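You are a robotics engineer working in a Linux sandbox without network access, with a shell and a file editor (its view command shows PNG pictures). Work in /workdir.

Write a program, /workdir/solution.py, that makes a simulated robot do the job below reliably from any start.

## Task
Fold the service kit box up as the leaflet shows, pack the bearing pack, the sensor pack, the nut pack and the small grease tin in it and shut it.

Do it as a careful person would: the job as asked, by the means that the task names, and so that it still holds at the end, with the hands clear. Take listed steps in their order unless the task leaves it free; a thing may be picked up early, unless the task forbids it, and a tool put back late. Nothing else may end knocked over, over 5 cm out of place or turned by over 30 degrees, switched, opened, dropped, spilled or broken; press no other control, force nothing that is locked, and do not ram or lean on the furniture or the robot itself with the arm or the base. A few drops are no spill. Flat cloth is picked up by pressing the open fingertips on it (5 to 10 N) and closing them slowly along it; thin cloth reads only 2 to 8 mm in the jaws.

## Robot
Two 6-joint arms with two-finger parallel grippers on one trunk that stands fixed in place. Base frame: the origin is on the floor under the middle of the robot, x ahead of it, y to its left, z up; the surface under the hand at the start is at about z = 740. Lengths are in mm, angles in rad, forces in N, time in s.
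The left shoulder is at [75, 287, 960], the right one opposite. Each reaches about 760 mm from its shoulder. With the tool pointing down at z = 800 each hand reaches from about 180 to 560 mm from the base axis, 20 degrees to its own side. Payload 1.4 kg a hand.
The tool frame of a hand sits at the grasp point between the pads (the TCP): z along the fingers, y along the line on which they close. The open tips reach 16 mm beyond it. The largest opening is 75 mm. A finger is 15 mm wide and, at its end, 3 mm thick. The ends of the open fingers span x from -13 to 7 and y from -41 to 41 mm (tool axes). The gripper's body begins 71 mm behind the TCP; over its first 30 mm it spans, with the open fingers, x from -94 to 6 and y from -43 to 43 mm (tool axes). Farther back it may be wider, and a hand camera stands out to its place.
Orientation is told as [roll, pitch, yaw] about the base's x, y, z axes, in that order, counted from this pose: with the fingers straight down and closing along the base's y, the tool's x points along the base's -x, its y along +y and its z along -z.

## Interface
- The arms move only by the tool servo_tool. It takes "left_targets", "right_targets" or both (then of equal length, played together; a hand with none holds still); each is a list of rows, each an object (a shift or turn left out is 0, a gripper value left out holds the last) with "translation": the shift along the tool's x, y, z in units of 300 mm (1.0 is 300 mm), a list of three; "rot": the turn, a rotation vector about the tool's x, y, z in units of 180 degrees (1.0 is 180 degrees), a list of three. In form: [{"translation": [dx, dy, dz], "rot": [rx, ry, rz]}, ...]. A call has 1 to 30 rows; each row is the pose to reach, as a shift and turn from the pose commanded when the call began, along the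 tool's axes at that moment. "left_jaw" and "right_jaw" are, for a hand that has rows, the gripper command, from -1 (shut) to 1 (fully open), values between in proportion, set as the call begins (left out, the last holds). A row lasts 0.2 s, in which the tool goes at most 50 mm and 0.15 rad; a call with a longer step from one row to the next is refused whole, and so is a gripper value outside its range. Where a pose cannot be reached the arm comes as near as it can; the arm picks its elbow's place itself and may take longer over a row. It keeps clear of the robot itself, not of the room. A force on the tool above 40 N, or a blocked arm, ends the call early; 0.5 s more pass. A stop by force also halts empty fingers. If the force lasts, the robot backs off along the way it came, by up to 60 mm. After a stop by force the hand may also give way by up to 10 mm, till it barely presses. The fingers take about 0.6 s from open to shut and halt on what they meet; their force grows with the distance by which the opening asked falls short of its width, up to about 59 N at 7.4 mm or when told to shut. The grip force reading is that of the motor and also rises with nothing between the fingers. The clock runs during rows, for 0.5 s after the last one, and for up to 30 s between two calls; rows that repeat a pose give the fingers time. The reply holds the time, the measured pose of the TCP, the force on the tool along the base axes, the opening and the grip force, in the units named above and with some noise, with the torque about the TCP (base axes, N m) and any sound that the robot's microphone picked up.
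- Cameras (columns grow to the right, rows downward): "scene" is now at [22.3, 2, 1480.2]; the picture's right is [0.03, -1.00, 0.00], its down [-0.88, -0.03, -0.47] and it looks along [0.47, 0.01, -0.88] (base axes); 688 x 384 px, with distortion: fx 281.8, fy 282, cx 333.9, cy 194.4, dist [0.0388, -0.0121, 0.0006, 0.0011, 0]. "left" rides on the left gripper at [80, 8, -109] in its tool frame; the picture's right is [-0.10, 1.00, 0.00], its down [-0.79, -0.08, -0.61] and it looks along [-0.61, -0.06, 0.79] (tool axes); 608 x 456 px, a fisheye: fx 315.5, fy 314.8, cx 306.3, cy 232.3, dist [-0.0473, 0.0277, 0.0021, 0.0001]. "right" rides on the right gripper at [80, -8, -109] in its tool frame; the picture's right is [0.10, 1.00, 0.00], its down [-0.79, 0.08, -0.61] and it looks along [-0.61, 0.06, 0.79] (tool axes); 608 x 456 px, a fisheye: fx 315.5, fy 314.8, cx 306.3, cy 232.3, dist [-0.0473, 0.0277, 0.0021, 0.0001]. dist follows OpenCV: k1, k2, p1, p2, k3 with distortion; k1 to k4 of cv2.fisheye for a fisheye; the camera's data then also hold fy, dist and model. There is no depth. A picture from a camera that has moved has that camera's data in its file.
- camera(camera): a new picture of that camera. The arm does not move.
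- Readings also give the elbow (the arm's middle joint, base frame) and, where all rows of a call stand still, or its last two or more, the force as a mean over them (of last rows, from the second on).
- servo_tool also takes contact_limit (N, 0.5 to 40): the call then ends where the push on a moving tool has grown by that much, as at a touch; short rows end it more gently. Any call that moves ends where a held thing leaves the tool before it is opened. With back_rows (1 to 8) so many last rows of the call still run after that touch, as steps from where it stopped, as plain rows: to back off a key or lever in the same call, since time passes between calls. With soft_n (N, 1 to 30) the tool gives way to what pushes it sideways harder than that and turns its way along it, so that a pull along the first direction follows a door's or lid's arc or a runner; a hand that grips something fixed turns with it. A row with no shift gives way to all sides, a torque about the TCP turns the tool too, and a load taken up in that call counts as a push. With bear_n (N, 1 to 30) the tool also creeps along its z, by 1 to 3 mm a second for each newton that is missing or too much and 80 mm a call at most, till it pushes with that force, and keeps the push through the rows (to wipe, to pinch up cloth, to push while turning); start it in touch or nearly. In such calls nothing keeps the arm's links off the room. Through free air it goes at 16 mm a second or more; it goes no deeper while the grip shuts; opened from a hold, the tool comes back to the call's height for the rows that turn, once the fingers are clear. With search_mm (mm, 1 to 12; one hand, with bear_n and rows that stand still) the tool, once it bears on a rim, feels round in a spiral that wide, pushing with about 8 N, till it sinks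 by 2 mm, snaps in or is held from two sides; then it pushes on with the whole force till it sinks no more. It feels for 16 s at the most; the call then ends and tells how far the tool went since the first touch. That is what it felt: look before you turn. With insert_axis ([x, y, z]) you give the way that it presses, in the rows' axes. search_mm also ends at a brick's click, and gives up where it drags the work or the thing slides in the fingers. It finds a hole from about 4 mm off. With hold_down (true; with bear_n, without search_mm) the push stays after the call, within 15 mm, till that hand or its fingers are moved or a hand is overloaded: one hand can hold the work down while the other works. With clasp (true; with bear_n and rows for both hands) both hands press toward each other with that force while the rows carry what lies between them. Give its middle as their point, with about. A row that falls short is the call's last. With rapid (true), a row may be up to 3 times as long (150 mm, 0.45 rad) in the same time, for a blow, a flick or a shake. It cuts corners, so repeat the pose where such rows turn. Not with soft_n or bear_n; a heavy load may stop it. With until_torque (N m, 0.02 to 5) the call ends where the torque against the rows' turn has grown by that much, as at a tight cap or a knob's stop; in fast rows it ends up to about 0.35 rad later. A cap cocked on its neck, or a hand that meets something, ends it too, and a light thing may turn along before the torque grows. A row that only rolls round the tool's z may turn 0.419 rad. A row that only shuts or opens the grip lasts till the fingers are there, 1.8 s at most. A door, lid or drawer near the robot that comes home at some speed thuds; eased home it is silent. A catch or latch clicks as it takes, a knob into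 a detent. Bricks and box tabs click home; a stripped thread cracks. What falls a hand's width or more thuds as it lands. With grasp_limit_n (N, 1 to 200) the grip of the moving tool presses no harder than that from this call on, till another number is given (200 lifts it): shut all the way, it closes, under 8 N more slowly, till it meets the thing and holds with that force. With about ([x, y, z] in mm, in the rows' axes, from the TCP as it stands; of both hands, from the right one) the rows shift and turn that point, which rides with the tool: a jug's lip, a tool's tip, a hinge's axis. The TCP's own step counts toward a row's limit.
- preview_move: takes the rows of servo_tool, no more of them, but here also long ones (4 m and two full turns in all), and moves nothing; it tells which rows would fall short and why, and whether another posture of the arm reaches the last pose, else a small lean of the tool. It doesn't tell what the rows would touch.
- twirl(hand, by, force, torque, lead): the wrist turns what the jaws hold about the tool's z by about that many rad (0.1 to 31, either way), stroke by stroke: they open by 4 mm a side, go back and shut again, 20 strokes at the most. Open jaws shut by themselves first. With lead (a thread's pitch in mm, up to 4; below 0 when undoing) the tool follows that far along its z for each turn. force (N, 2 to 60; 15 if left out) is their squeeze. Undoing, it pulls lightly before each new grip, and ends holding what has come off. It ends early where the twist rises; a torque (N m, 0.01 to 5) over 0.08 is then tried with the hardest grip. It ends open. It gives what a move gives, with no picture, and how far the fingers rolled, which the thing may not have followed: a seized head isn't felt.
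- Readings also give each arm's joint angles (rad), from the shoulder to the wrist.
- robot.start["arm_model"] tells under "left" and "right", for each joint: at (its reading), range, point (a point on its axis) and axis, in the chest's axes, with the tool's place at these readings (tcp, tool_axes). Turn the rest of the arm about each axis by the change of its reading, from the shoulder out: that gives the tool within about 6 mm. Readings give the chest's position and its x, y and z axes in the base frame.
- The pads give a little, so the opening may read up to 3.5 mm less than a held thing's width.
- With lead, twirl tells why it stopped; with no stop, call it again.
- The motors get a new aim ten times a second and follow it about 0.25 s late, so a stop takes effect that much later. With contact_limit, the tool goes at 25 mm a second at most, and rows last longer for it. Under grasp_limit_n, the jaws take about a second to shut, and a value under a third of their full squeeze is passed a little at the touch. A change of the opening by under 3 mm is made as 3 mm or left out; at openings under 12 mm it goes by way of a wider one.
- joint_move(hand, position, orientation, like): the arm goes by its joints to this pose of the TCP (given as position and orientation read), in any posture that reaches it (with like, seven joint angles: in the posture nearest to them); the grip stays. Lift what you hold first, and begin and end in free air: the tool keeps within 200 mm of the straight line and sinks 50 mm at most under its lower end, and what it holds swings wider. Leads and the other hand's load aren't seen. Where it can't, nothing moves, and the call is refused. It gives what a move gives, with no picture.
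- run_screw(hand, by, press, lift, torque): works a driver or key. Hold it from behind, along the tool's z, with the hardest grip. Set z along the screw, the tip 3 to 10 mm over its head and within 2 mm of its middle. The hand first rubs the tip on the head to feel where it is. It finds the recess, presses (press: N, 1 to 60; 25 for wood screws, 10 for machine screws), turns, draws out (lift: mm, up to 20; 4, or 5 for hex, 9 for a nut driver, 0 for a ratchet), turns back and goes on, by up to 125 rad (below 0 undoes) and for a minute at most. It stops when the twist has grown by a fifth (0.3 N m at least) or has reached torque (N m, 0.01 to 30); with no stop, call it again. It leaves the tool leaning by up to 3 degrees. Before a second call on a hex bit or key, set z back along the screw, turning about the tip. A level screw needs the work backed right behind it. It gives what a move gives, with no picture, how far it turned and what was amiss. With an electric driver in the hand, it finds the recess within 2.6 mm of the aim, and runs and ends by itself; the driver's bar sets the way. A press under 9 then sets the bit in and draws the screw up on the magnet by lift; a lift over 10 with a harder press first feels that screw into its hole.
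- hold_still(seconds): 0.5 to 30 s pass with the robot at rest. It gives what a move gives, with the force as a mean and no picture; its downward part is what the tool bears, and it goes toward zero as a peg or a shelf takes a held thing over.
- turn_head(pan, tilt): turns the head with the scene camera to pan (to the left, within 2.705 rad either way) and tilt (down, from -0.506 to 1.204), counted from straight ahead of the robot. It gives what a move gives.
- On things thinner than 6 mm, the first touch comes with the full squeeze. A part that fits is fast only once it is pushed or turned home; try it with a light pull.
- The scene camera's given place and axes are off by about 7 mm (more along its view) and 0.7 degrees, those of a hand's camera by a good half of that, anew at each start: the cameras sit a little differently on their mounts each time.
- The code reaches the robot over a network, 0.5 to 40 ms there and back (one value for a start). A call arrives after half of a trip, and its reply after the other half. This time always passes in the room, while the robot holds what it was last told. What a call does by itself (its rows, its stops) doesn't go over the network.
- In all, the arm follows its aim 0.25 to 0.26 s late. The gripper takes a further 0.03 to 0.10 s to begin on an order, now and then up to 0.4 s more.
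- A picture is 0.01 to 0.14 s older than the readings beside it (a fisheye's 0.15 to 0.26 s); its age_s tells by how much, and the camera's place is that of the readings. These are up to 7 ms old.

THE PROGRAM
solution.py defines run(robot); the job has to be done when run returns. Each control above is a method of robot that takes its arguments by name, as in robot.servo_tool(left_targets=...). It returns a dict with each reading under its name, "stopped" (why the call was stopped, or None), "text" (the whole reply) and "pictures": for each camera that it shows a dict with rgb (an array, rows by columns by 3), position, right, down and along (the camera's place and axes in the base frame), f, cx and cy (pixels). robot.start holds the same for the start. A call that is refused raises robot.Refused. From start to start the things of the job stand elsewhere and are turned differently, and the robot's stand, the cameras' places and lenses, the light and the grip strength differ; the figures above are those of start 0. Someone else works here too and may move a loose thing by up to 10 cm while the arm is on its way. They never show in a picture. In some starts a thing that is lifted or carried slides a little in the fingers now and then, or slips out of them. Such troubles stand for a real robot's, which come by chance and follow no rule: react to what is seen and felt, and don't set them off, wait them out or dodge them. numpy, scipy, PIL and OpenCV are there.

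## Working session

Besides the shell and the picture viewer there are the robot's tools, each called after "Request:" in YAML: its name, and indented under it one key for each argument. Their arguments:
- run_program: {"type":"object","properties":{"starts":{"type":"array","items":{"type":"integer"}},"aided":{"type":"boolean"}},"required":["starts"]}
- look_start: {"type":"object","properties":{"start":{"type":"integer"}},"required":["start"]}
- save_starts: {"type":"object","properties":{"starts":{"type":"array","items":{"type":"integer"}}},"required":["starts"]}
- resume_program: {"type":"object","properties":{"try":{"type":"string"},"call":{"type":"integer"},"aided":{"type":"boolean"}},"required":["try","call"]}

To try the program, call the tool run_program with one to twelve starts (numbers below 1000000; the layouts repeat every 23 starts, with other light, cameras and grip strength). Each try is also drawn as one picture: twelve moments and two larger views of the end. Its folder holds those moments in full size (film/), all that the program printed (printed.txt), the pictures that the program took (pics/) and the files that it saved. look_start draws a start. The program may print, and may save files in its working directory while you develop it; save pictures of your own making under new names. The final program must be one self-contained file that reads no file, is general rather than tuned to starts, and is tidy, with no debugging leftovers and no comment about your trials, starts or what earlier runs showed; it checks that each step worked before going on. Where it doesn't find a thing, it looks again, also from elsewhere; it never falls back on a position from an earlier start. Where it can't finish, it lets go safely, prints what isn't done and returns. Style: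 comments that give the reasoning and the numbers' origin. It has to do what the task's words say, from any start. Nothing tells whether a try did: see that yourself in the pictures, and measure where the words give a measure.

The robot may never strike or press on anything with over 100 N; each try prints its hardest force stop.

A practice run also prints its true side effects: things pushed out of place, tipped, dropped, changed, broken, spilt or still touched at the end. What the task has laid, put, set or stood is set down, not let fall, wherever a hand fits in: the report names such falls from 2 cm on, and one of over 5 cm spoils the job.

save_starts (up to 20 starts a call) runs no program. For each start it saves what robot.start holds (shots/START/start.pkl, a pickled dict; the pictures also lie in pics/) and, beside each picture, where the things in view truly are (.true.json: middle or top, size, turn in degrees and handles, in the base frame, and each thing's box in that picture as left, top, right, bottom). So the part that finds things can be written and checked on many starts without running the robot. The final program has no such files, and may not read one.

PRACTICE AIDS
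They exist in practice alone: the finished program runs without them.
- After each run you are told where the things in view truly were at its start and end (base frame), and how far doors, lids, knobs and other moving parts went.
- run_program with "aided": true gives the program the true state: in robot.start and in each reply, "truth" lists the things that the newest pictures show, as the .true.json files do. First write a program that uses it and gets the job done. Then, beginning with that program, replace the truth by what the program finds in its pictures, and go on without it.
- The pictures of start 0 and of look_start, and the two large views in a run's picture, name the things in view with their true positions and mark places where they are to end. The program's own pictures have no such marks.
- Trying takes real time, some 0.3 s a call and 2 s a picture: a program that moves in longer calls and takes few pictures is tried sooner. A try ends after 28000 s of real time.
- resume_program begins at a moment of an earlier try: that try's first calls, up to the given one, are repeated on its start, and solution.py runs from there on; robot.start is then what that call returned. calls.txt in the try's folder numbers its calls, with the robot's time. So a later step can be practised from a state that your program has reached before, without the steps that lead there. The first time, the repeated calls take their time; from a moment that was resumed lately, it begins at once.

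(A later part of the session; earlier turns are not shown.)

```bash
cd /workdir; wc -l src/*.py dev/*.py; cat dev/mk.sh; cat src/a_geom.py src/b_box.py
```

```text
  272 src/a_geom.py
   98 src/b_box.py
  157 src/c_arms.py
  186 src/d_space.py
  403 src/f_fold.py
   21 dev/body.py
    1 dev/cal_s1.py
   24 dev/dry.py
   18 dev/exp.py
   39 dev/exp_cal.py
   10 dev/exp_shut.py
   55 dev/fit0.py
   32 dev/fit1.py
   25 dev/fit2.py
   12 dev/fit3.py
    7 dev/kfit.py
   69 dev/kin.py
   23 dev/lay.py
    4 dev/off.py
   92 dev/rig.py
   79 dev/stub.py
    6 dev/t.py
   14 dev/t2.py
   17 dev/t3.py
   24 dev/t4.py
   45 dev/tips.py
   32 dev/util.py
 1765 total
cd /workdir; cat src/a_geom.py src/b_box.py src/c_arms.py src/d_space.py src/f_fold.py dev/cal_s1.py dev/stub.py dev/exp.py > solution.py
import re

import cv2
import numpy as np
from scipy.spatial.transform import Rotation

HANDS = ("left", "right")
OTHER = {"left": "right", "right": "left"}
TABLE = 740.0                      # height of the table top, from the task
UP = np.array([0.0, 0.0, 1.0])


class Trouble(Exception):
    """A step cannot be done or did not work."""


# ---------------------------------------------------------------- frames
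# Poses are 4 x 4 matrices; lengths are in mm, and angles in the job's steps are in degrees.

def unit(v):
    v = np.asarray(v, float)
    return v / np.linalg.norm(v)


def rotation(vector):
    return cv2.Rodrigues(np.asarray(vector, float))[0]


def rotvec(R):
    return Rotation.from_matrix(R).as_rotvec()


def rx(a):
    c, s = np.cos(a), np.sin(a)
    return np.array([[1, 0, 0], [0, c, -s], [0, s, c]])


def ry(a):
    c, s = np.cos(a), np.sin(a)
    return np.array([[c, 0, s], [0, 1, 0], [-s, 0, c]])


def rz(a):
    c, s = np.cos(a), np.sin(a)
    return np.array([[c, -s, 0], [s, c, 0], [0, 0, 1]])


def sin(degrees):
    return np.sin(np.radians(degrees))


def cos(degrees):
    return np.cos(np.radians(degrees))


def frame(p=(0, 0, 0), R=None):
    T = np.eye(4)
    T[:3, 3] = p
    if R is not None:
        T[:3, :3] = R
    return T


def inverse(T):
    return frame(-T[:3, :3].T @ T[:3, 3], T[:3, :3].T)


def apply(T, points):
    return np.asarray(points, float) @ T[:3, :3].T + T[:3, 3]


def turn(T, vectors):
    return np.asarray(vectors, float) @ T[:3, :3].T


def separation(A, B):
    """Distance (mm) and angle (rad) between two poses."""
    trace = np.sum(A[:3, :3] * B[:3, :3])
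    return np.linalg.norm(A[:3, 3] - B[:3, 3]), np.arccos(np.clip((trace - 1) / 2, -1, 1))


def blend(A, B, s, about=(0, 0, 0)):
    """The pose at the fraction s from A to B; the point `about` of the tool goes straight."""
    R = A[:3, :3] @ rotation(s * rotvec(A[:3, :3].T @ B[:3, :3]))
    return frame((1 - s) * apply(A, about) + s * apply(B, about) - R @ about, R)


def axes(z, x):
    """The rotation whose z is given and whose x is as near to the given one as can be."""
    z = unit(z)
    x = unit(np.asarray(x, float) - z * np.dot(x, z))
    return np.stack([x, np.cross(z, x), z], 1)


def raised(T, height):
    return frame((0, 0, height)) @ T


def on_table(x, y, yaw):
    return frame((x, y, TABLE), rz(yaw))


# ---------------------------------------------------------------- the arms
# Link lengths and joint ranges are those of robot.start["arm_model"], without its locked third joint.

DOWN = np.diag([-1.0, 1.0, -1.0])
SIGN = {"left": -1.0, "right": 1.0}
Q_LOW = np.array([-2.583, -1.536, 0.5, -1.536, 0.035, -2.059])       # the elbow is kept from stretching
Q_HIGH = np.array([3.019, 2.059, 3.054, 1.536, 3.107, 2.059])
TOOL = np.array([[0.0, 0, 1], [0, 1, 0], [-1, 0, 0]])
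TIP = 16.0                         # the fingertips reach this far beyond the TCP


def shoulder(hand):
    return np.array([60, -300 * SIGN[hand], 960.0])


def links(hand, q):
    s = SIGN[hand]
    T1 = frame(shoulder(hand), rz(s * q[0]))
    T2 = T1 @ frame((20, 0, 0), ry(q[1]))
    T3 = T2 @ frame((0, 0, 264), ry(q[2] - np.pi / 2))
    T4 = T3 @ frame((245, 0, 60), ry(q[3]))
    T5 = T4 @ frame((73.9, 0, 0), rz(-s * (q[4] - np.pi / 2)))
    T6 = T5 @ frame((0, 0, 0), rx(s * q[5]))
    return T1, T2, T3, T4, T5, T6, T6 @ frame((166.4, 0, -44), TOOL)


def forward(hand, q):
    return links(hand, q)[-1]


def joint_room(q):
    return min((q - Q_LOW).min(), (Q_HIGH - q).min())


def solve(hand, T):
    """Joint angles for a tool pose, and the room left to the nearest limit (below 0: out of reach)."""
    s = SIGN[hand]
    R = T[:3, :3]
    w = T[:3, 3] - 166.4 * R[:, 2] - 44 * R[:, 0] - shoulder(hand)
    pan = np.arctan2(w[1], w[0])
    M = rz(-pan) @ R @ TOOL.T
    swing = np.arcsin(np.clip(M[1, 0], -1, 1))
    pitch = np.arctan2(-M[2, 0], M[0, 0])
    roll = np.arctan2(-M[1, 2], M[1, 1])
    r, z = np.hypot(w[0], w[1]) - 20 - 73.9 * np.cos(pitch), w[2] + 73.9 * np.sin(pitch)
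    forearm, span = np.hypot(245, 60), np.hypot(r, z)
    bend = np.arccos(np.clip((span ** 2 - 264 ** 2 - forearm ** 2) / (2 * 264 * forearm), -1, 1))
    lift = np.arctan2(r, z) - np.arctan2(forearm * np.sin(bend), 264 + forearm * np.cos(bend))
    elbow = bend + np.arctan2(60, 245)
    wrist = (pitch - lift - elbow + 1.5 * np.pi) % (2 * np.pi) - np.pi
    q = np.array([s * pan, lift, elbow, wrist, np.pi / 2 - s * swing, s * roll])
    return q, joint_room(q) - max(span - 264 - forearm, 0) / 100


def joint_axes(hand, L):
    s = SIGN[hand]
    return np.array([s * L[0][:3, 2], L[1][:3, 1], L[2][:3, 1], L[3][:3, 1], -s * L[4][:3, 2], s * L[5][:3, 0]])


def joint_torques(hand, q, force, point):
    """Torques (N m) with which the joints exert this force at a point of the tool."""
    L = links(hand, q)
    arms = apply(L[6], point) - np.array([T[:3, 3] for T in L[:6]])
    return np.cross(joint_axes(hand, L), arms) @ force / 1000


def gravity_torques(hand, q):
    """Rough torques of the arm's own weight; only their pattern matters, their scale is fitted."""
    L = links(hand, q)
    A = joint_axes(hand, L)
    torques, moment, total = np.zeros(6), np.zeros(3), 0.0
    for j, centre, mass in ((5, (70, 0, 0), 0.9), (4, (0, 0, 0), 0.0), (3, (40, 0, 0), 0.5),
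                            (2, (120, 0, 50), 1.0), (1, (0, 0, 130), 1.2)):
        moment = moment + mass * apply(L[j], centre)
        total += mass
        lever = moment - total * L[j][:3, 3]
        torques[j] = 9.81e-3 * (A[j, 1] * lever[0] - A[j, 0] * lever[1])
    return torques


def nudge(x):
    """A small motion: mm, and turns as mm at a lever of 200 mm."""
    return frame(x[:3], rotation(np.asarray(x[3:6]) / 200))


def bending(hand, q, errors):
    """What the joints truly add to the motors' angles: offsets, and sag under the arm's weight."""
    return (errors[:6] + gravity_torques(hand, q) * errors[6:12]) / 100


def misplacement(hand, errors):
    S = frame(shoulder(hand))
    return S @ nudge(errors[12:18]) @ inverse(S)


def true_pose(hand, q, errors):
    """Where the tool is when the motors read q."""
    return misplacement(hand, errors) @ forward(hand, q + bending(hand, q, errors))


def motor_angles(hand, pose, errors):
    """Motor angles that truly bring the tool to this pose, and the room to their limits."""
    bent, room = solve(hand, inverse(misplacement(hand, errors)) @ pose)
    if room < -0.1:
        return bent, room
    q = bent - bending(hand, bent - bending(hand, bent, errors), errors)
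    return q, min(room + 0.1, joint_room(q))


def read_pose(reply, hand):
    return frame(reply[hand + "_position"], Rotation.from_euler("xyz", reply[hand + "_orientation"]).as_matrix() @ DOWN)


# ---------------------------------------------------------------- the arms' bulk, as balls (x, y, z, radius)

def string(a, b, radius, count):
    return [(*p, radius) for p in np.linspace(a, b, count)]


def finger_balls():
    """One finger with its pad at y = 0: a wedge, measured in the hand cameras' pictures."""
    balls = []
    for z, thick, back in ((14.5, 3, -6), (7, 4, -12), (0, 5.3, -18), (-8, 7, -23), (-16, 9, -29), (-28, 14.5, -37),
                           (-42, 20, -47), (-56, 25, -66)):
        r = thick / 2
        balls += string((6 - r, r, z), (back + r, r, z), r, 3 if z > 5 else 4)
    return np.array(balls)


FINGER = finger_balls()
WRIST = np.array(string((0, -12, 0), (0, 12, 0), 33, 2) + string((20, 0, 30), (74, 0, 58), 31, 3))
FOREARM = np.array(string((0, 0, 0), (50, 0, 55), 42, 3) + string((80, 0, 60), (235, 0, 60), 33, 7))
UPPER_ARM = np.array(string((0, 0, 40), (0, 0, 240), 42, 6))
_hand_balls = {}


def hand_balls(hand, opening):
    """Fingers first, then the gripper's body, its motor and the camera on its stalk."""
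    key = hand, round(opening)
    if key not in _hand_balls:
        finger = FINGER + (0, key[1] / 2, 0, 0)
        half, y = max(50, key[1] / 2 + 28) - 12, -8 * SIGN[hand]
        rest = [b for x in (-82, -57, -31, -5) for b in string((x, -half, -76), (x, half, -76), 12.5, 6)]
        rest += string((-44, 0, -105), (-44, 0, -180), 31, 4)
        rest += string((-10, y, -112), (65, y, -114), 10, 5) + [(88, y, -119, 24)]
        _hand_balls[key] = np.vstack([finger, finger * (1, -1, 1, 1), rest])
    return _hand_balls[key]


def place_balls(T, balls):
    return np.column_stack([apply(T, balls[:, :3]), balls[:, 3]])


def arm_balls(hand, q, opening, tool=None):
    L = links(hand, q)
    return np.vstack([place_balls(L[6] if tool is None else tool, hand_balls(hand, opening)),
                      place_balls(L[3], WRIST), place_balls(L[2], FOREARM), place_balls(L[1], UPPER_ARM)])


def ball_gap(A, B):
    a, b = A[:, :3], B[:, :3]
    squares = (a * a).sum(1)[:, None] + (b * b).sum(1) - 2 * a @ b.T
    return (np.sqrt(np.maximum(squares, 0)) - A[:, 3, None] - B[:, 3]).min()


def trunk_gap(balls):
    """Gap to the plate that the arms stand on: it ends at x = 168, between z = 873 and 893."""
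    balls = balls[:-len(UPPER_ARM)]
    d = np.column_stack([balls[:, 0] - 168, abs(balls[:, 2] - 883) - 10])
    return (np.linalg.norm(np.maximum(d, 0), axis=1) + np.minimum(d.max(1), 0) - balls[:, 3]).min()


# ---------------------------------------------------------------- the box
# The blank, measured in pictures of it. Its frame: origin under the middle of the floor, y toward the lid.
# Names end in + or - for the two halves. Each panel: parent, a point of its crease, the way it runs
# from the crease when flat, and its convex outline.

CARD = 3.0


def blank():
    def both(*half):
        return list(half) + [(-x, y) for x, y in half[::-1]]

    panels = {
        "floor": (None, (0, 0), (1, 0), both((91.5, -76.6), (91.5, 76.7))),
        "front": ("floor", (0, -76.6), (0, -1), both((92, -127.55), (92, -76.6))),
        "top": ("front", (0, -127.55), (0, -1), both((89, -134.4), (90, -127.55))),
        "inner": ("top", (0, -134.4), (0, -1), both((86.5, -182.7), (89, -134.4))),
        "back": ("floor", (0, 76.7), (0, 1), both((91, 76.7), (91, 127.4))),
        "lid": ("back", (0, 127.4), (0, 1), both((87, 127.4), (87, 270.4))),
        "flap": ("lid", (0, 270.4), (0, 1), both((82, 270.4), (70, 313.4))),
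    }
    for end, s in (("+", 1), ("-", -1)):
        def half(*points):
            return [(s * x, y) for x, y in points[::s]]

        panels["side" + end] = ("floor", (s * 91.5, 0), (s, 0),
                                half((91.5, -73.2), (142.9, -73.2), (142.9, 73.2), (91.5, 73.2)))
        panels["front ear" + end] = ("side" + end, (s * 117, -73.2), (0, -1),
                                     half((93.5, -131.8), (131.5, -131.8), (141, -112), (141, -73.2), (93.5, -73.2)))
        panels["back ear" + end] = ("side" + end, (s * 117, 73.2), (0, 1),
                                    half((93.5, 73.2), (141, 73.2), (141, 112), (131.5, 131.8), (93.5, 131.8)))
        panels["wing" + end] = ("lid", (s * 87, 199), (s, 0),
                                half((87, 134), (100.5, 139.5), (114, 153), (123, 168), (129.6, 182), (129.6, 248),
                                     (87, 264.3)))
    return panels


class Panel:
    def __init__(self, parent, point, way, outline):
        self.parent = parent
        # The crease's frame: x along the flat panel, z toward the inside of the box; folding turns x toward z.
        self.crease = frame((*point, CARD / 2), axes(UP, (*way, 0)))
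        self.outline = np.array(outline, float)
        sides = np.roll(self.outline, -1, 0) - self.outline
        self.normals = sides[:, ::-1] * (1, -1) / np.linalg.norm(sides, axis=1)[:, None]
        self.offsets = (self.normals * self.outline).sum(1)
        self.length = ((self.outline - point) @ way).max()


PANELS = {name: Panel(*data) for name, data in blank().items()}
CREASES = [name for name in PANELS if name != "floor"]
NORMALS = np.array([np.resize(panel.normals, (7, 2)).T for panel in PANELS.values()])
OFFSETS = np.array([np.resize(panel.offsets, (1, 7)) for panel in PANELS.values()])


def among(names):
    return np.array([name in names for name in PANELS])


def panel_frames(base, angles):
    """For each panel, the motion that takes its points in the flat blank to their place."""
    frames = {"floor": base}
    for name in CREASES:
        panel = PANELS[name]
        fold = frame(R=ry(-np.radians(angles[name])))
        frames[name] = frames[panel.parent] @ panel.crease @ fold @ inverse(panel.crease)
    return frames


class Shape:
    """The box in one pose and state of folding."""

    def __init__(self, base, angles):
        self.base, self.angles = base, dict(angles)
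        self.frames = panel_frames(base, angles)
        self.backward = np.array([inverse(self.frames[name]) for name in PANELS])

    def but(self, angles=(), base=None):
        return Shape(self.base if base is None else base, {**self.angles, **dict(angles)})

    def crease(self, name, along=0.0):
        panel = PANELS[name]
        return self.frames[panel.parent] @ panel.crease @ frame((0, along, 0))

    def corners(self, name):
        outline = PANELS[name].outline
        return apply(self.frames[name], np.column_stack([outline, np.full(len(outline), CARD / 2)]))

    def lies_flat(self, name):
        return self.corners(name)[:, 2].max() < TABLE + 8

    def gaps(self, balls):
        """From each panel (rows, in the order of PANELS) to each ball (columns)."""
        p = balls[:, :3] @ self.backward[:, :3, :3].transpose(0, 2, 1) + self.backward[:, None, :3, 3]
        beside = np.maximum((p[..., :2] @ NORMALS - OFFSETS).max(2), 0)
        return np.hypot(beside, p[..., 2] - CARD / 2) - balls[:, 3] - CARD / 2
```

```bash
cd /workdir; cat src/c_arms.py src/d_space.py
```

```text
# ---------------------------------------------------------------- moving the arms
# The joints are springs with friction. To exert a force, the aim is set off by the joints' give under it,
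# and to get where it is told, each joint is aimed beyond its goal by the play that friction leaves.

STIFFNESS = np.array([80, 80, 80, 10, 10, 10.0])               # N m / rad, from lag against force readings
PLAY = np.array([0.004, 0.009, 0.008, 0.006, 0.004, 0.006])     # rad, from lag in free air
AIM_LOW, AIM_HIGH = Q_LOW - (0, 0, 0.1, 0, 0, 0) + 0.005, Q_HIGH - 0.005
ROW_TIME = 0.2


class Key:
    """A pose of a hand, with the force that it is to exert at a point of the tool."""

    def __init__(self, pose, force=(0, 0, 0), point=(0, 0, TIP)):
        self.pose, self.force, self.point = pose, np.asarray(force, float), np.asarray(point, float)

    def pushing(self, force):
        return Key(self.pose, force, self.point)

    def shifted(self, shift):
        return Key(frame(shift) @ self.pose, (0, 0, 0), self.point)


def key_at(base, place, R, point=(0, 0, TIP), force=(0, 0, 0)):
    """The key that has a point of the tool at a place; place, R and force are in the frame `base`."""
    return Key(base @ frame(np.asarray(place, float) - R @ point, R), turn(base, force), point)


def short_rows(paths):
    """The poses that follow the first one of each path, with more between them where needed: a row may be 50 mm and 0.15 rad long."""
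    rows = {hand: [] for hand in paths}
    for legs in zip(*(zip(poses, poses[1:]) for poses in paths.values())):
        count = int((np.array([separation(a, b) for a, b in legs]) / (48, 0.145)).max()) + 1
        for hand, (a, b) in zip(paths, legs):
            rows[hand] += [blend(a, b, (i + 1) / count) for i in range(count)]
    return rows


class Arms:
    def __init__(self, robot, errors):
        self.robot, self.errors, self.reply = robot, errors, robot.start
        self.carrying, self.clicks = False, 0
        self.command, self.goal, self.play, self.trim, self.key = {}, {}, {}, {}, {}
        self.jaw = {hand: self.opening(hand) for hand in HANDS}
        for hand in HANDS:
            self.restart(hand)

    def restart(self, hand):
        """Go on from where the hand stands, as the robot does after a call that ended early."""
        self.command[hand] = read_pose(self.reply, hand)
        self.goal[hand], self.play[hand], self.trim[hand] = self.joints(hand), np.zeros(6), np.zeros(6)
        self.key[hand] = Key(self.pose(hand))

    def joints(self, hand):
        return solve(hand, read_pose(self.reply, hand))[0]

    def pose(self, hand):
        return true_pose(hand, self.joints(hand), self.errors(hand))

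    def opening(self, hand):
        return self.reply[hand + "_opening"]

    def joints_for(self, hand, pose):
        return motor_angles(hand, pose, self.errors(hand))

    def move(self, speed=80, spin=40, jaws=None, grip=None, rest=1, **paths):
        """Lead hands through lists of keys, in step, at so many mm and degrees a second."""
        paths = {hand: [self.key[hand]] + (keys if isinstance(keys, list) else [keys]) for hand, keys in paths.items()}
        rows = {hand: [] for hand in paths}
        for i in range(max(len(keys) for keys in paths.values()) - 1):
            legs = {hand: (keys[min(i, len(keys) - 1)], keys[min(i + 1, len(keys) - 1)]) for hand, keys in paths.items()}
            count = 1
            for a, b in legs.values():
                way = np.linalg.norm(apply(a.pose, b.point) - apply(b.pose, b.point))
                angle = np.degrees(separation(a.pose, b.pose)[1])
                # Forces change by 4 N a row at most, so that nothing is struck.
                count = max(count, way / (speed * ROW_TIME), angle / (spin * ROW_TIME), np.linalg.norm(a.force - b.force) / 4)
            for hand, (a, b) in legs.items():
                for s in np.linspace(0, 1, int(np.ceil(count)) + 1)[1:]:
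                    q, room = self.joints_for(hand, blend(a.pose, b.pose, s, b.point))
                    if room < 0:
                        raise Trouble(f"a pose is out of the {hand} arm's reach")
                    torques = (1 - s) * joint_torques(hand, q, a.force, a.point) + s * joint_torques(hand, q, b.force, b.point)
                    rows[hand].append((q, torques / STIFFNESS + self.trim[hand]))
        for hand, keys in paths.items():
            self.key[hand] = keys[-1]
        return self.play_rows(rows, jaws, grip, rest)

    def lag(self, hand):
        key = self.key[hand]
        return apply(key.pose, key.point) - apply(self.pose(hand), key.point)

    def settle(self, hand, tries=3):
        """Aim past the key by what the hand lags behind it, so that it gets there against friction and light loads."""
        for _ in range(tries):
            if np.linalg.norm(self.lag(hand)) < 1:
                break
            self.trim[hand] = np.clip(self.trim[hand] + 0.8 * (self.goal[hand] - self.joints(hand)), -10 * PLAY - 0.03, 10 * PLAY + 0.03)
            self.move(**{hand: self.key[hand]})

    def move_joints(self, hand, path, jaws=None):
        """Go through free air along a line of joint angles."""
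        rows = []
        for a, b in zip([self.goal[hand]] + path[:-1], path):
            count = int(max(abs(b - a).max() / 0.1, separation(forward(hand, a), forward(hand, b))[0] / 32)) + 1
            rows += [(a + (b - a) * s, np.zeros(6)) for s in np.linspace(0, 1, count + 1)[1:]]
        self.key[hand], self.trim[hand] = Key(true_pose(hand, path[-1], self.errors(hand))), np.zeros(6)
        return self.play_rows({hand: rows}, jaws, None, 1)

    def play_rows(self, rows, jaws, grip, rest):
        """Send rows of (joint angles, give); True if they ran to their end."""
        aims = {hand: [self.command[hand]] for hand in rows}
        for hand, steps in rows.items():
            for q, give in steps + steps[-1:] * rest:
                self.play[hand] = np.clip(self.play[hand] + 3 * (q - self.goal[hand]), -PLAY, PLAY)
                self.goal[hand] = q
                aims[hand].append(forward(hand, np.clip(q + self.play[hand] + give, AIM_LOW, AIM_HIGH)))
        extras = {} if grip is None else {"grasp_limit_n": grip}
        for hand, opening in (jaws or {}).items():
            extras[hand + "_jaw"], self.jaw[hand] = min(opening / 37.5 - 1, 1.0), opening
        aims = short_rows(aims)
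        while any(aims.values()):
            for hand, poses in aims.items():
                steps = [inverse(self.command[hand]) @ T for T in poses[:30]]
                extras[hand + "_targets"] = [{"translation": (T[:3, 3] / 300).tolist(), "rot": (rotvec(T[:3, :3]) / np.pi).tolist()}
                                             for T in steps]
                self.command[hand] = poses[:30][-1]
            self.take(self.robot.servo_tool(**extras))
            extras, stop = {}, self.reply["stopped"] or ""
            if "left the tool" in stop and not self.carrying:
                # Card slides in the fingers by design. The stop has let both arms go slack: take up their forces and go on.
                row = re.search(r"row (\d+)", stop)
                row = max(int(row.group(1)) - 1, 0) if row else len(steps) - 1
                count = len(aims[hand])
                for hand in HANDS:
                    poses = aims.get(hand, [self.command[hand]] * count)[row:]
                    self.command[hand] = read_pose(self.reply, hand)
                    aims[hand] = [blend(self.command[hand], poses[0], s) for s in (0, 0.25, 0.5, 0.75)] + poses
                aims = short_rows(aims)
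            elif stop or any("reach" in name for name in self.reply):
                print("STOP", stop, [self.reply[k] for k in self.reply if "reach" in k])  # DEV
                for hand in HANDS if stop else rows:
                    self.restart(hand)
                return False
            else:
                aims = {hand: poses[30:] for hand, poses in aims.items()}
        return True

    def take(self, reply):
        self.reply = reply
        self.clicks += str(reply.get("heard")).count("click")
        if reply.get("heard"): print("heard", reply["heard"])  # DEV

    def wait(self, seconds):
        self.take(self.robot.hold_still(seconds=seconds))


# ---------------------------------------------------------------- keeping clear

class Step:
    """A key of a hand, with its opening, the box as it then is, and the panels that its fingers may touch.

    The hand gets there at `speed` (mm/s) and `spin` (degrees/s), and stays for `hold` seconds. With `grip` (N) the
    fingers shut on the way; `opening` then is the width that they are expected to stop at. Along `steer` the key's
    force is only a guess, to be corrected by where the hand gets to.
    """

    def __init__(self, key, opening, box, touching=(), speed=60, spin=35, grip=None, hold=0, steer=None, exact=False):
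        self.key, self.opening, self.box, self.touching = key, opening, box, list(touching)
        self.speed, self.spin, self.grip, self.hold, self.steer, self.exact = speed, spin, grip, hold, steer, exact


def self_clearance(balls, other):
    least = trunk_gap(balls) - 30
    return least if other is None else min(least, ball_gap(balls, other) - 22)


class Space:
    def __init__(self, arms, eyes):
        self.arms, self.eyes = arms, eyes
        self.grip = dict.fromkeys(HANDS)
        self.chance = np.random.default_rng(0)

    def body(self, hand):
        return arm_balls(hand, self.arms.goal[hand], self.arms.opening(hand))

    def clearance(self, hand, q, pose, opening, box, touching=(), other=None):
        """The least gap between an arm and all else, beyond the margin that each thing needs."""
        balls = arm_balls(hand, q, opening)
        least = self_clearance(balls, other)
        tool = hand_balls(hand, opening)
        balls[:len(tool)] = place_balls(pose, tool)
        fingers = 2 * len(FINGER)
        gaps = np.vstack([box.gaps(balls), balls[:, 2] - balls[:, 3] - TABLE, self.eyes.other_gaps(balls)])
        gaps[np.append(among(touching), ["table" in touching, False]), :len(tool) if "body" in touching else fingers] = np.inf
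        return min(least, gaps[:, :fingers].min() - 2, gaps[:, fingers:].min() - 8)

    def postures(self, hand, key):
        """The motor angles for a key, those that are aimed at to get its force, and the room to the limits."""
        q, room = self.arms.joints_for(hand, key.pose)
        if room < 0 or not key.force.any():
            return q, q, room
        aim = q + joint_torques(hand, q, key.force, key.point) / STIFFNESS
        return q, aim, min(room, joint_room(aim) + 0.04, 0.5 - abs(aim - q).max())

    def ease(self, hand, steps, other=None, at_least=0):
        """How comfortably a hand can do these steps: 0 just about, 45 at best; None if worse than at_least."""
        joints, reach, clear = [], 25, 20
        for step in steps:
            q, aim, room = self.postures(hand, step.key)
            reach = min(reach, 100 * room - 4)
            if reach < 0 or reach + clear < at_least or (joints and abs(q - joints[-1][0]).max() > 2):
                return None
            joints.append((q, aim))
        for (q, aim), step in zip(joints, steps):
            clear = min(clear, self.clearance(hand, q, step.key.pose, step.opening, step.box, step.touching, other))
            if aim is not q:
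                # The robot judges its own body's safety by the aim.
                clear = min(clear, self_clearance(arm_balls(hand, aim, step.opening), other))
            if clear < 0 or reach + clear < at_least:
                return None
        return reach + clear

    def choose(self, hand, options, plan, other=None):
        """Of the options (cost, arguments of plan), the best one's steps, arguments and merit; None if none is possible."""
        best, merit = None, -np.inf
        for cost, arguments in sorted(options, key=lambda option: option[0]):
            if 45 - cost <= merit:
                break
            steps = plan(*arguments)
            ease = self.ease(hand, steps, other, merit + cost)
            if ease is not None:
                merit = ease - cost
                best = steps, arguments, merit
        return best

    def swept(self, hand, steps):
        return np.vstack([arm_balls(hand, q, step.opening) for step in steps
                          for q in self.postures(hand, step.key)[:1 + step.key.force.any()]])

    def route(self, hand, goal, opening):
        """Joint angles that lead clear of everything to the goal: straight, or by two trees that grow together."""
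        start, other, errors = self.arms.goal[hand], self.body(OTHER[hand]), self.eyes.errors(hand)

        def gap(q):
            return self.clearance(hand, q, true_pose(hand, q, errors), opening, self.eyes.box, (), other)

        ends = [(q, gap(q)) for q in (start, goal)]

        def free(a, b):
            for s in self.chance.permutation(np.linspace(0, 1, int(abs(b - a).max() / 0.04) + 2)):
                q = a + (b - a) * s
                # The margin is 15 mm, but only grows slowly from what the two ends have.
                if gap(q) < min(15, *(clear - 2 + 15 * abs(q - end).max() for end, clear in ends)):
                    return False
            return True

        trees = [[start]], [[goal]]
        for attempt in range(400):
            first, second = trees[attempt % 2], trees[1 - attempt % 2]
            if attempt:
                lift = self.chance.uniform(0, 0.5) * np.array([0, -1, 0, 1, 0, 0])
                q = first[0][0] + (second[0][0] - first[0][0]) * self.chance.uniform(0, 0.6) + lift
                q = np.clip(q + self.chance.normal(0, 0.05 + attempt / 400, 6), Q_LOW + 0.05, Q_HIGH - 0.05)
                branch = min(first, key=lambda path: np.linalg.norm(path[-1] - q))
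                if not free(branch[-1], q):
                    continue
                first.append(branch + [q])
            for branch in sorted(second, key=lambda path: np.linalg.norm(path[-1] - first[-1][-1]))[:2]:
                if free(first[-1][-1], branch[-1]):
                    path = (first[-1] + branch[::-1])[::-1 if attempt % 2 else 1]
                    short = [0]
                    while short[-1] < len(path) - 1:
                        short.append(next(i for i in range(len(path) - 1, 0, -1)
                                          if i == short[-1] + 1 or free(path[short[-1]], path[i])))
                    return [path[i] for i in short[1:]]
        raise Trouble(f"the {hand} arm finds no free way")

    def travel(self, hand, pose, opening):
        """Take a hand through free air to a pose."""
        for _ in range(3):
            goal, room = self.arms.joints_for(hand, pose)
            if room < 0:
                raise Trouble(f"a pose is out of the {hand} arm's reach")
            path = self.route(hand, goal, max(opening, self.arms.opening(hand)))
            if self.arms.move_joints(hand, path, {hand: opening} if opening != self.arms.jaw[hand] else None):
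                return
        raise Trouble(f"the {hand} arm is stopped on its way")

    def perform(self, hand, steps):
        """Do steps, as many as may be in one move; True if none was stopped."""
        keys, extra = [], 0.0
        for step, following in zip(steps, steps[1:] + [None]):
            if step.steer is not None:
                extra = self.steer(hand, step, extra)
                continue
            keys.append(step.key)
            jaw = 0 if step.grip else step.opening
            changes = jaw != self.arms.jaw[hand] or (step.grip or self.grip[hand]) != self.grip[hand]
            if not changes and not step.hold and not step.exact and following and following.steer is None and (following.speed, following.spin, following.grip) == (step.speed, step.spin, step.grip) \
                    and (step.grip or following.opening == step.opening):
                continue
            self.grip[hand] = step.grip or self.grip[hand]
            if not self.arms.move(step.speed, step.spin, {hand: jaw} if changes else None, step.grip if changes else None,
                                  (7 if step.grip else 3) if changes else 1, **{hand: keys}):
                return False
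            keys = []
            if step.exact:
                self.arms.settle(hand)
                if VERBOSE: self.eyes.note("exact", hand)  # DEV
            if step.hold:
                self.arms.wait(step.hold)
                self.eyes.note("held", hand)  # DEV
        return True

    def steer(self, hand, step, extra):
        """Push with the step's force and `extra` newtons more; return the extra that it truly needs."""
        key, guess = step.key, step.key.force @ step.steer
        for pause in [0] + [step.hold / 3] * 3 * (step.hold > 0):
            self.arms.move(step.speed, step.spin, rest=1 + int(pause / ROW_TIME), **{hand: key.pushing(key.force + extra * step.steer)})
            lag = self.arms.lag(hand) @ step.steer
            give = 1000 * (joint_torques(hand, self.arms.goal[hand], step.steer, key.point) ** 2 / STIFFNESS).sum()
            if len(VERBOSE) > 1: self.eyes.note(f"steer {guess:.1f}{extra:+.1f} lag {lag:.1f} give {give:.1f}", hand)  # DEV
            extra = np.clip(extra + 0.7 * lag / max(give, 1), -guess, guess + 2)
        return extra

    def park(self, hand):
        """Out to its own side, where it hides nothing from the head's camera and leaves the other arm room."""
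        self.travel(hand, frame((300, -470 * SIGN[hand], 1000), axes(-UP, (-1, 0.6 * SIGN[hand], 0))), self.arms.jaw[hand])


def leanings(base, towards, tilt):
    """Tool orientations with their cost; free of cost is leaning the fingers by `tilt` degrees along `towards`."""
    wanted = unit(towards) * sin(tilt) - UP * cos(tilt)
    options = []
    for lean, count in ((0, 1), (15, 6), (30, 12), (45, 12)):
        for around in np.arange(count) * 360 / count:
            z = np.array([sin(lean) * cos(around), sin(lean) * sin(around), -cos(lean)])
            cost = np.degrees(np.arccos(np.clip(z @ wanted, -1, 1))) / 3
            options += [(cost, base[:3, :3] @ axes(z, (cos(roll), sin(roll), 0))) for roll in range(0, 360, 45)]
    return options
```

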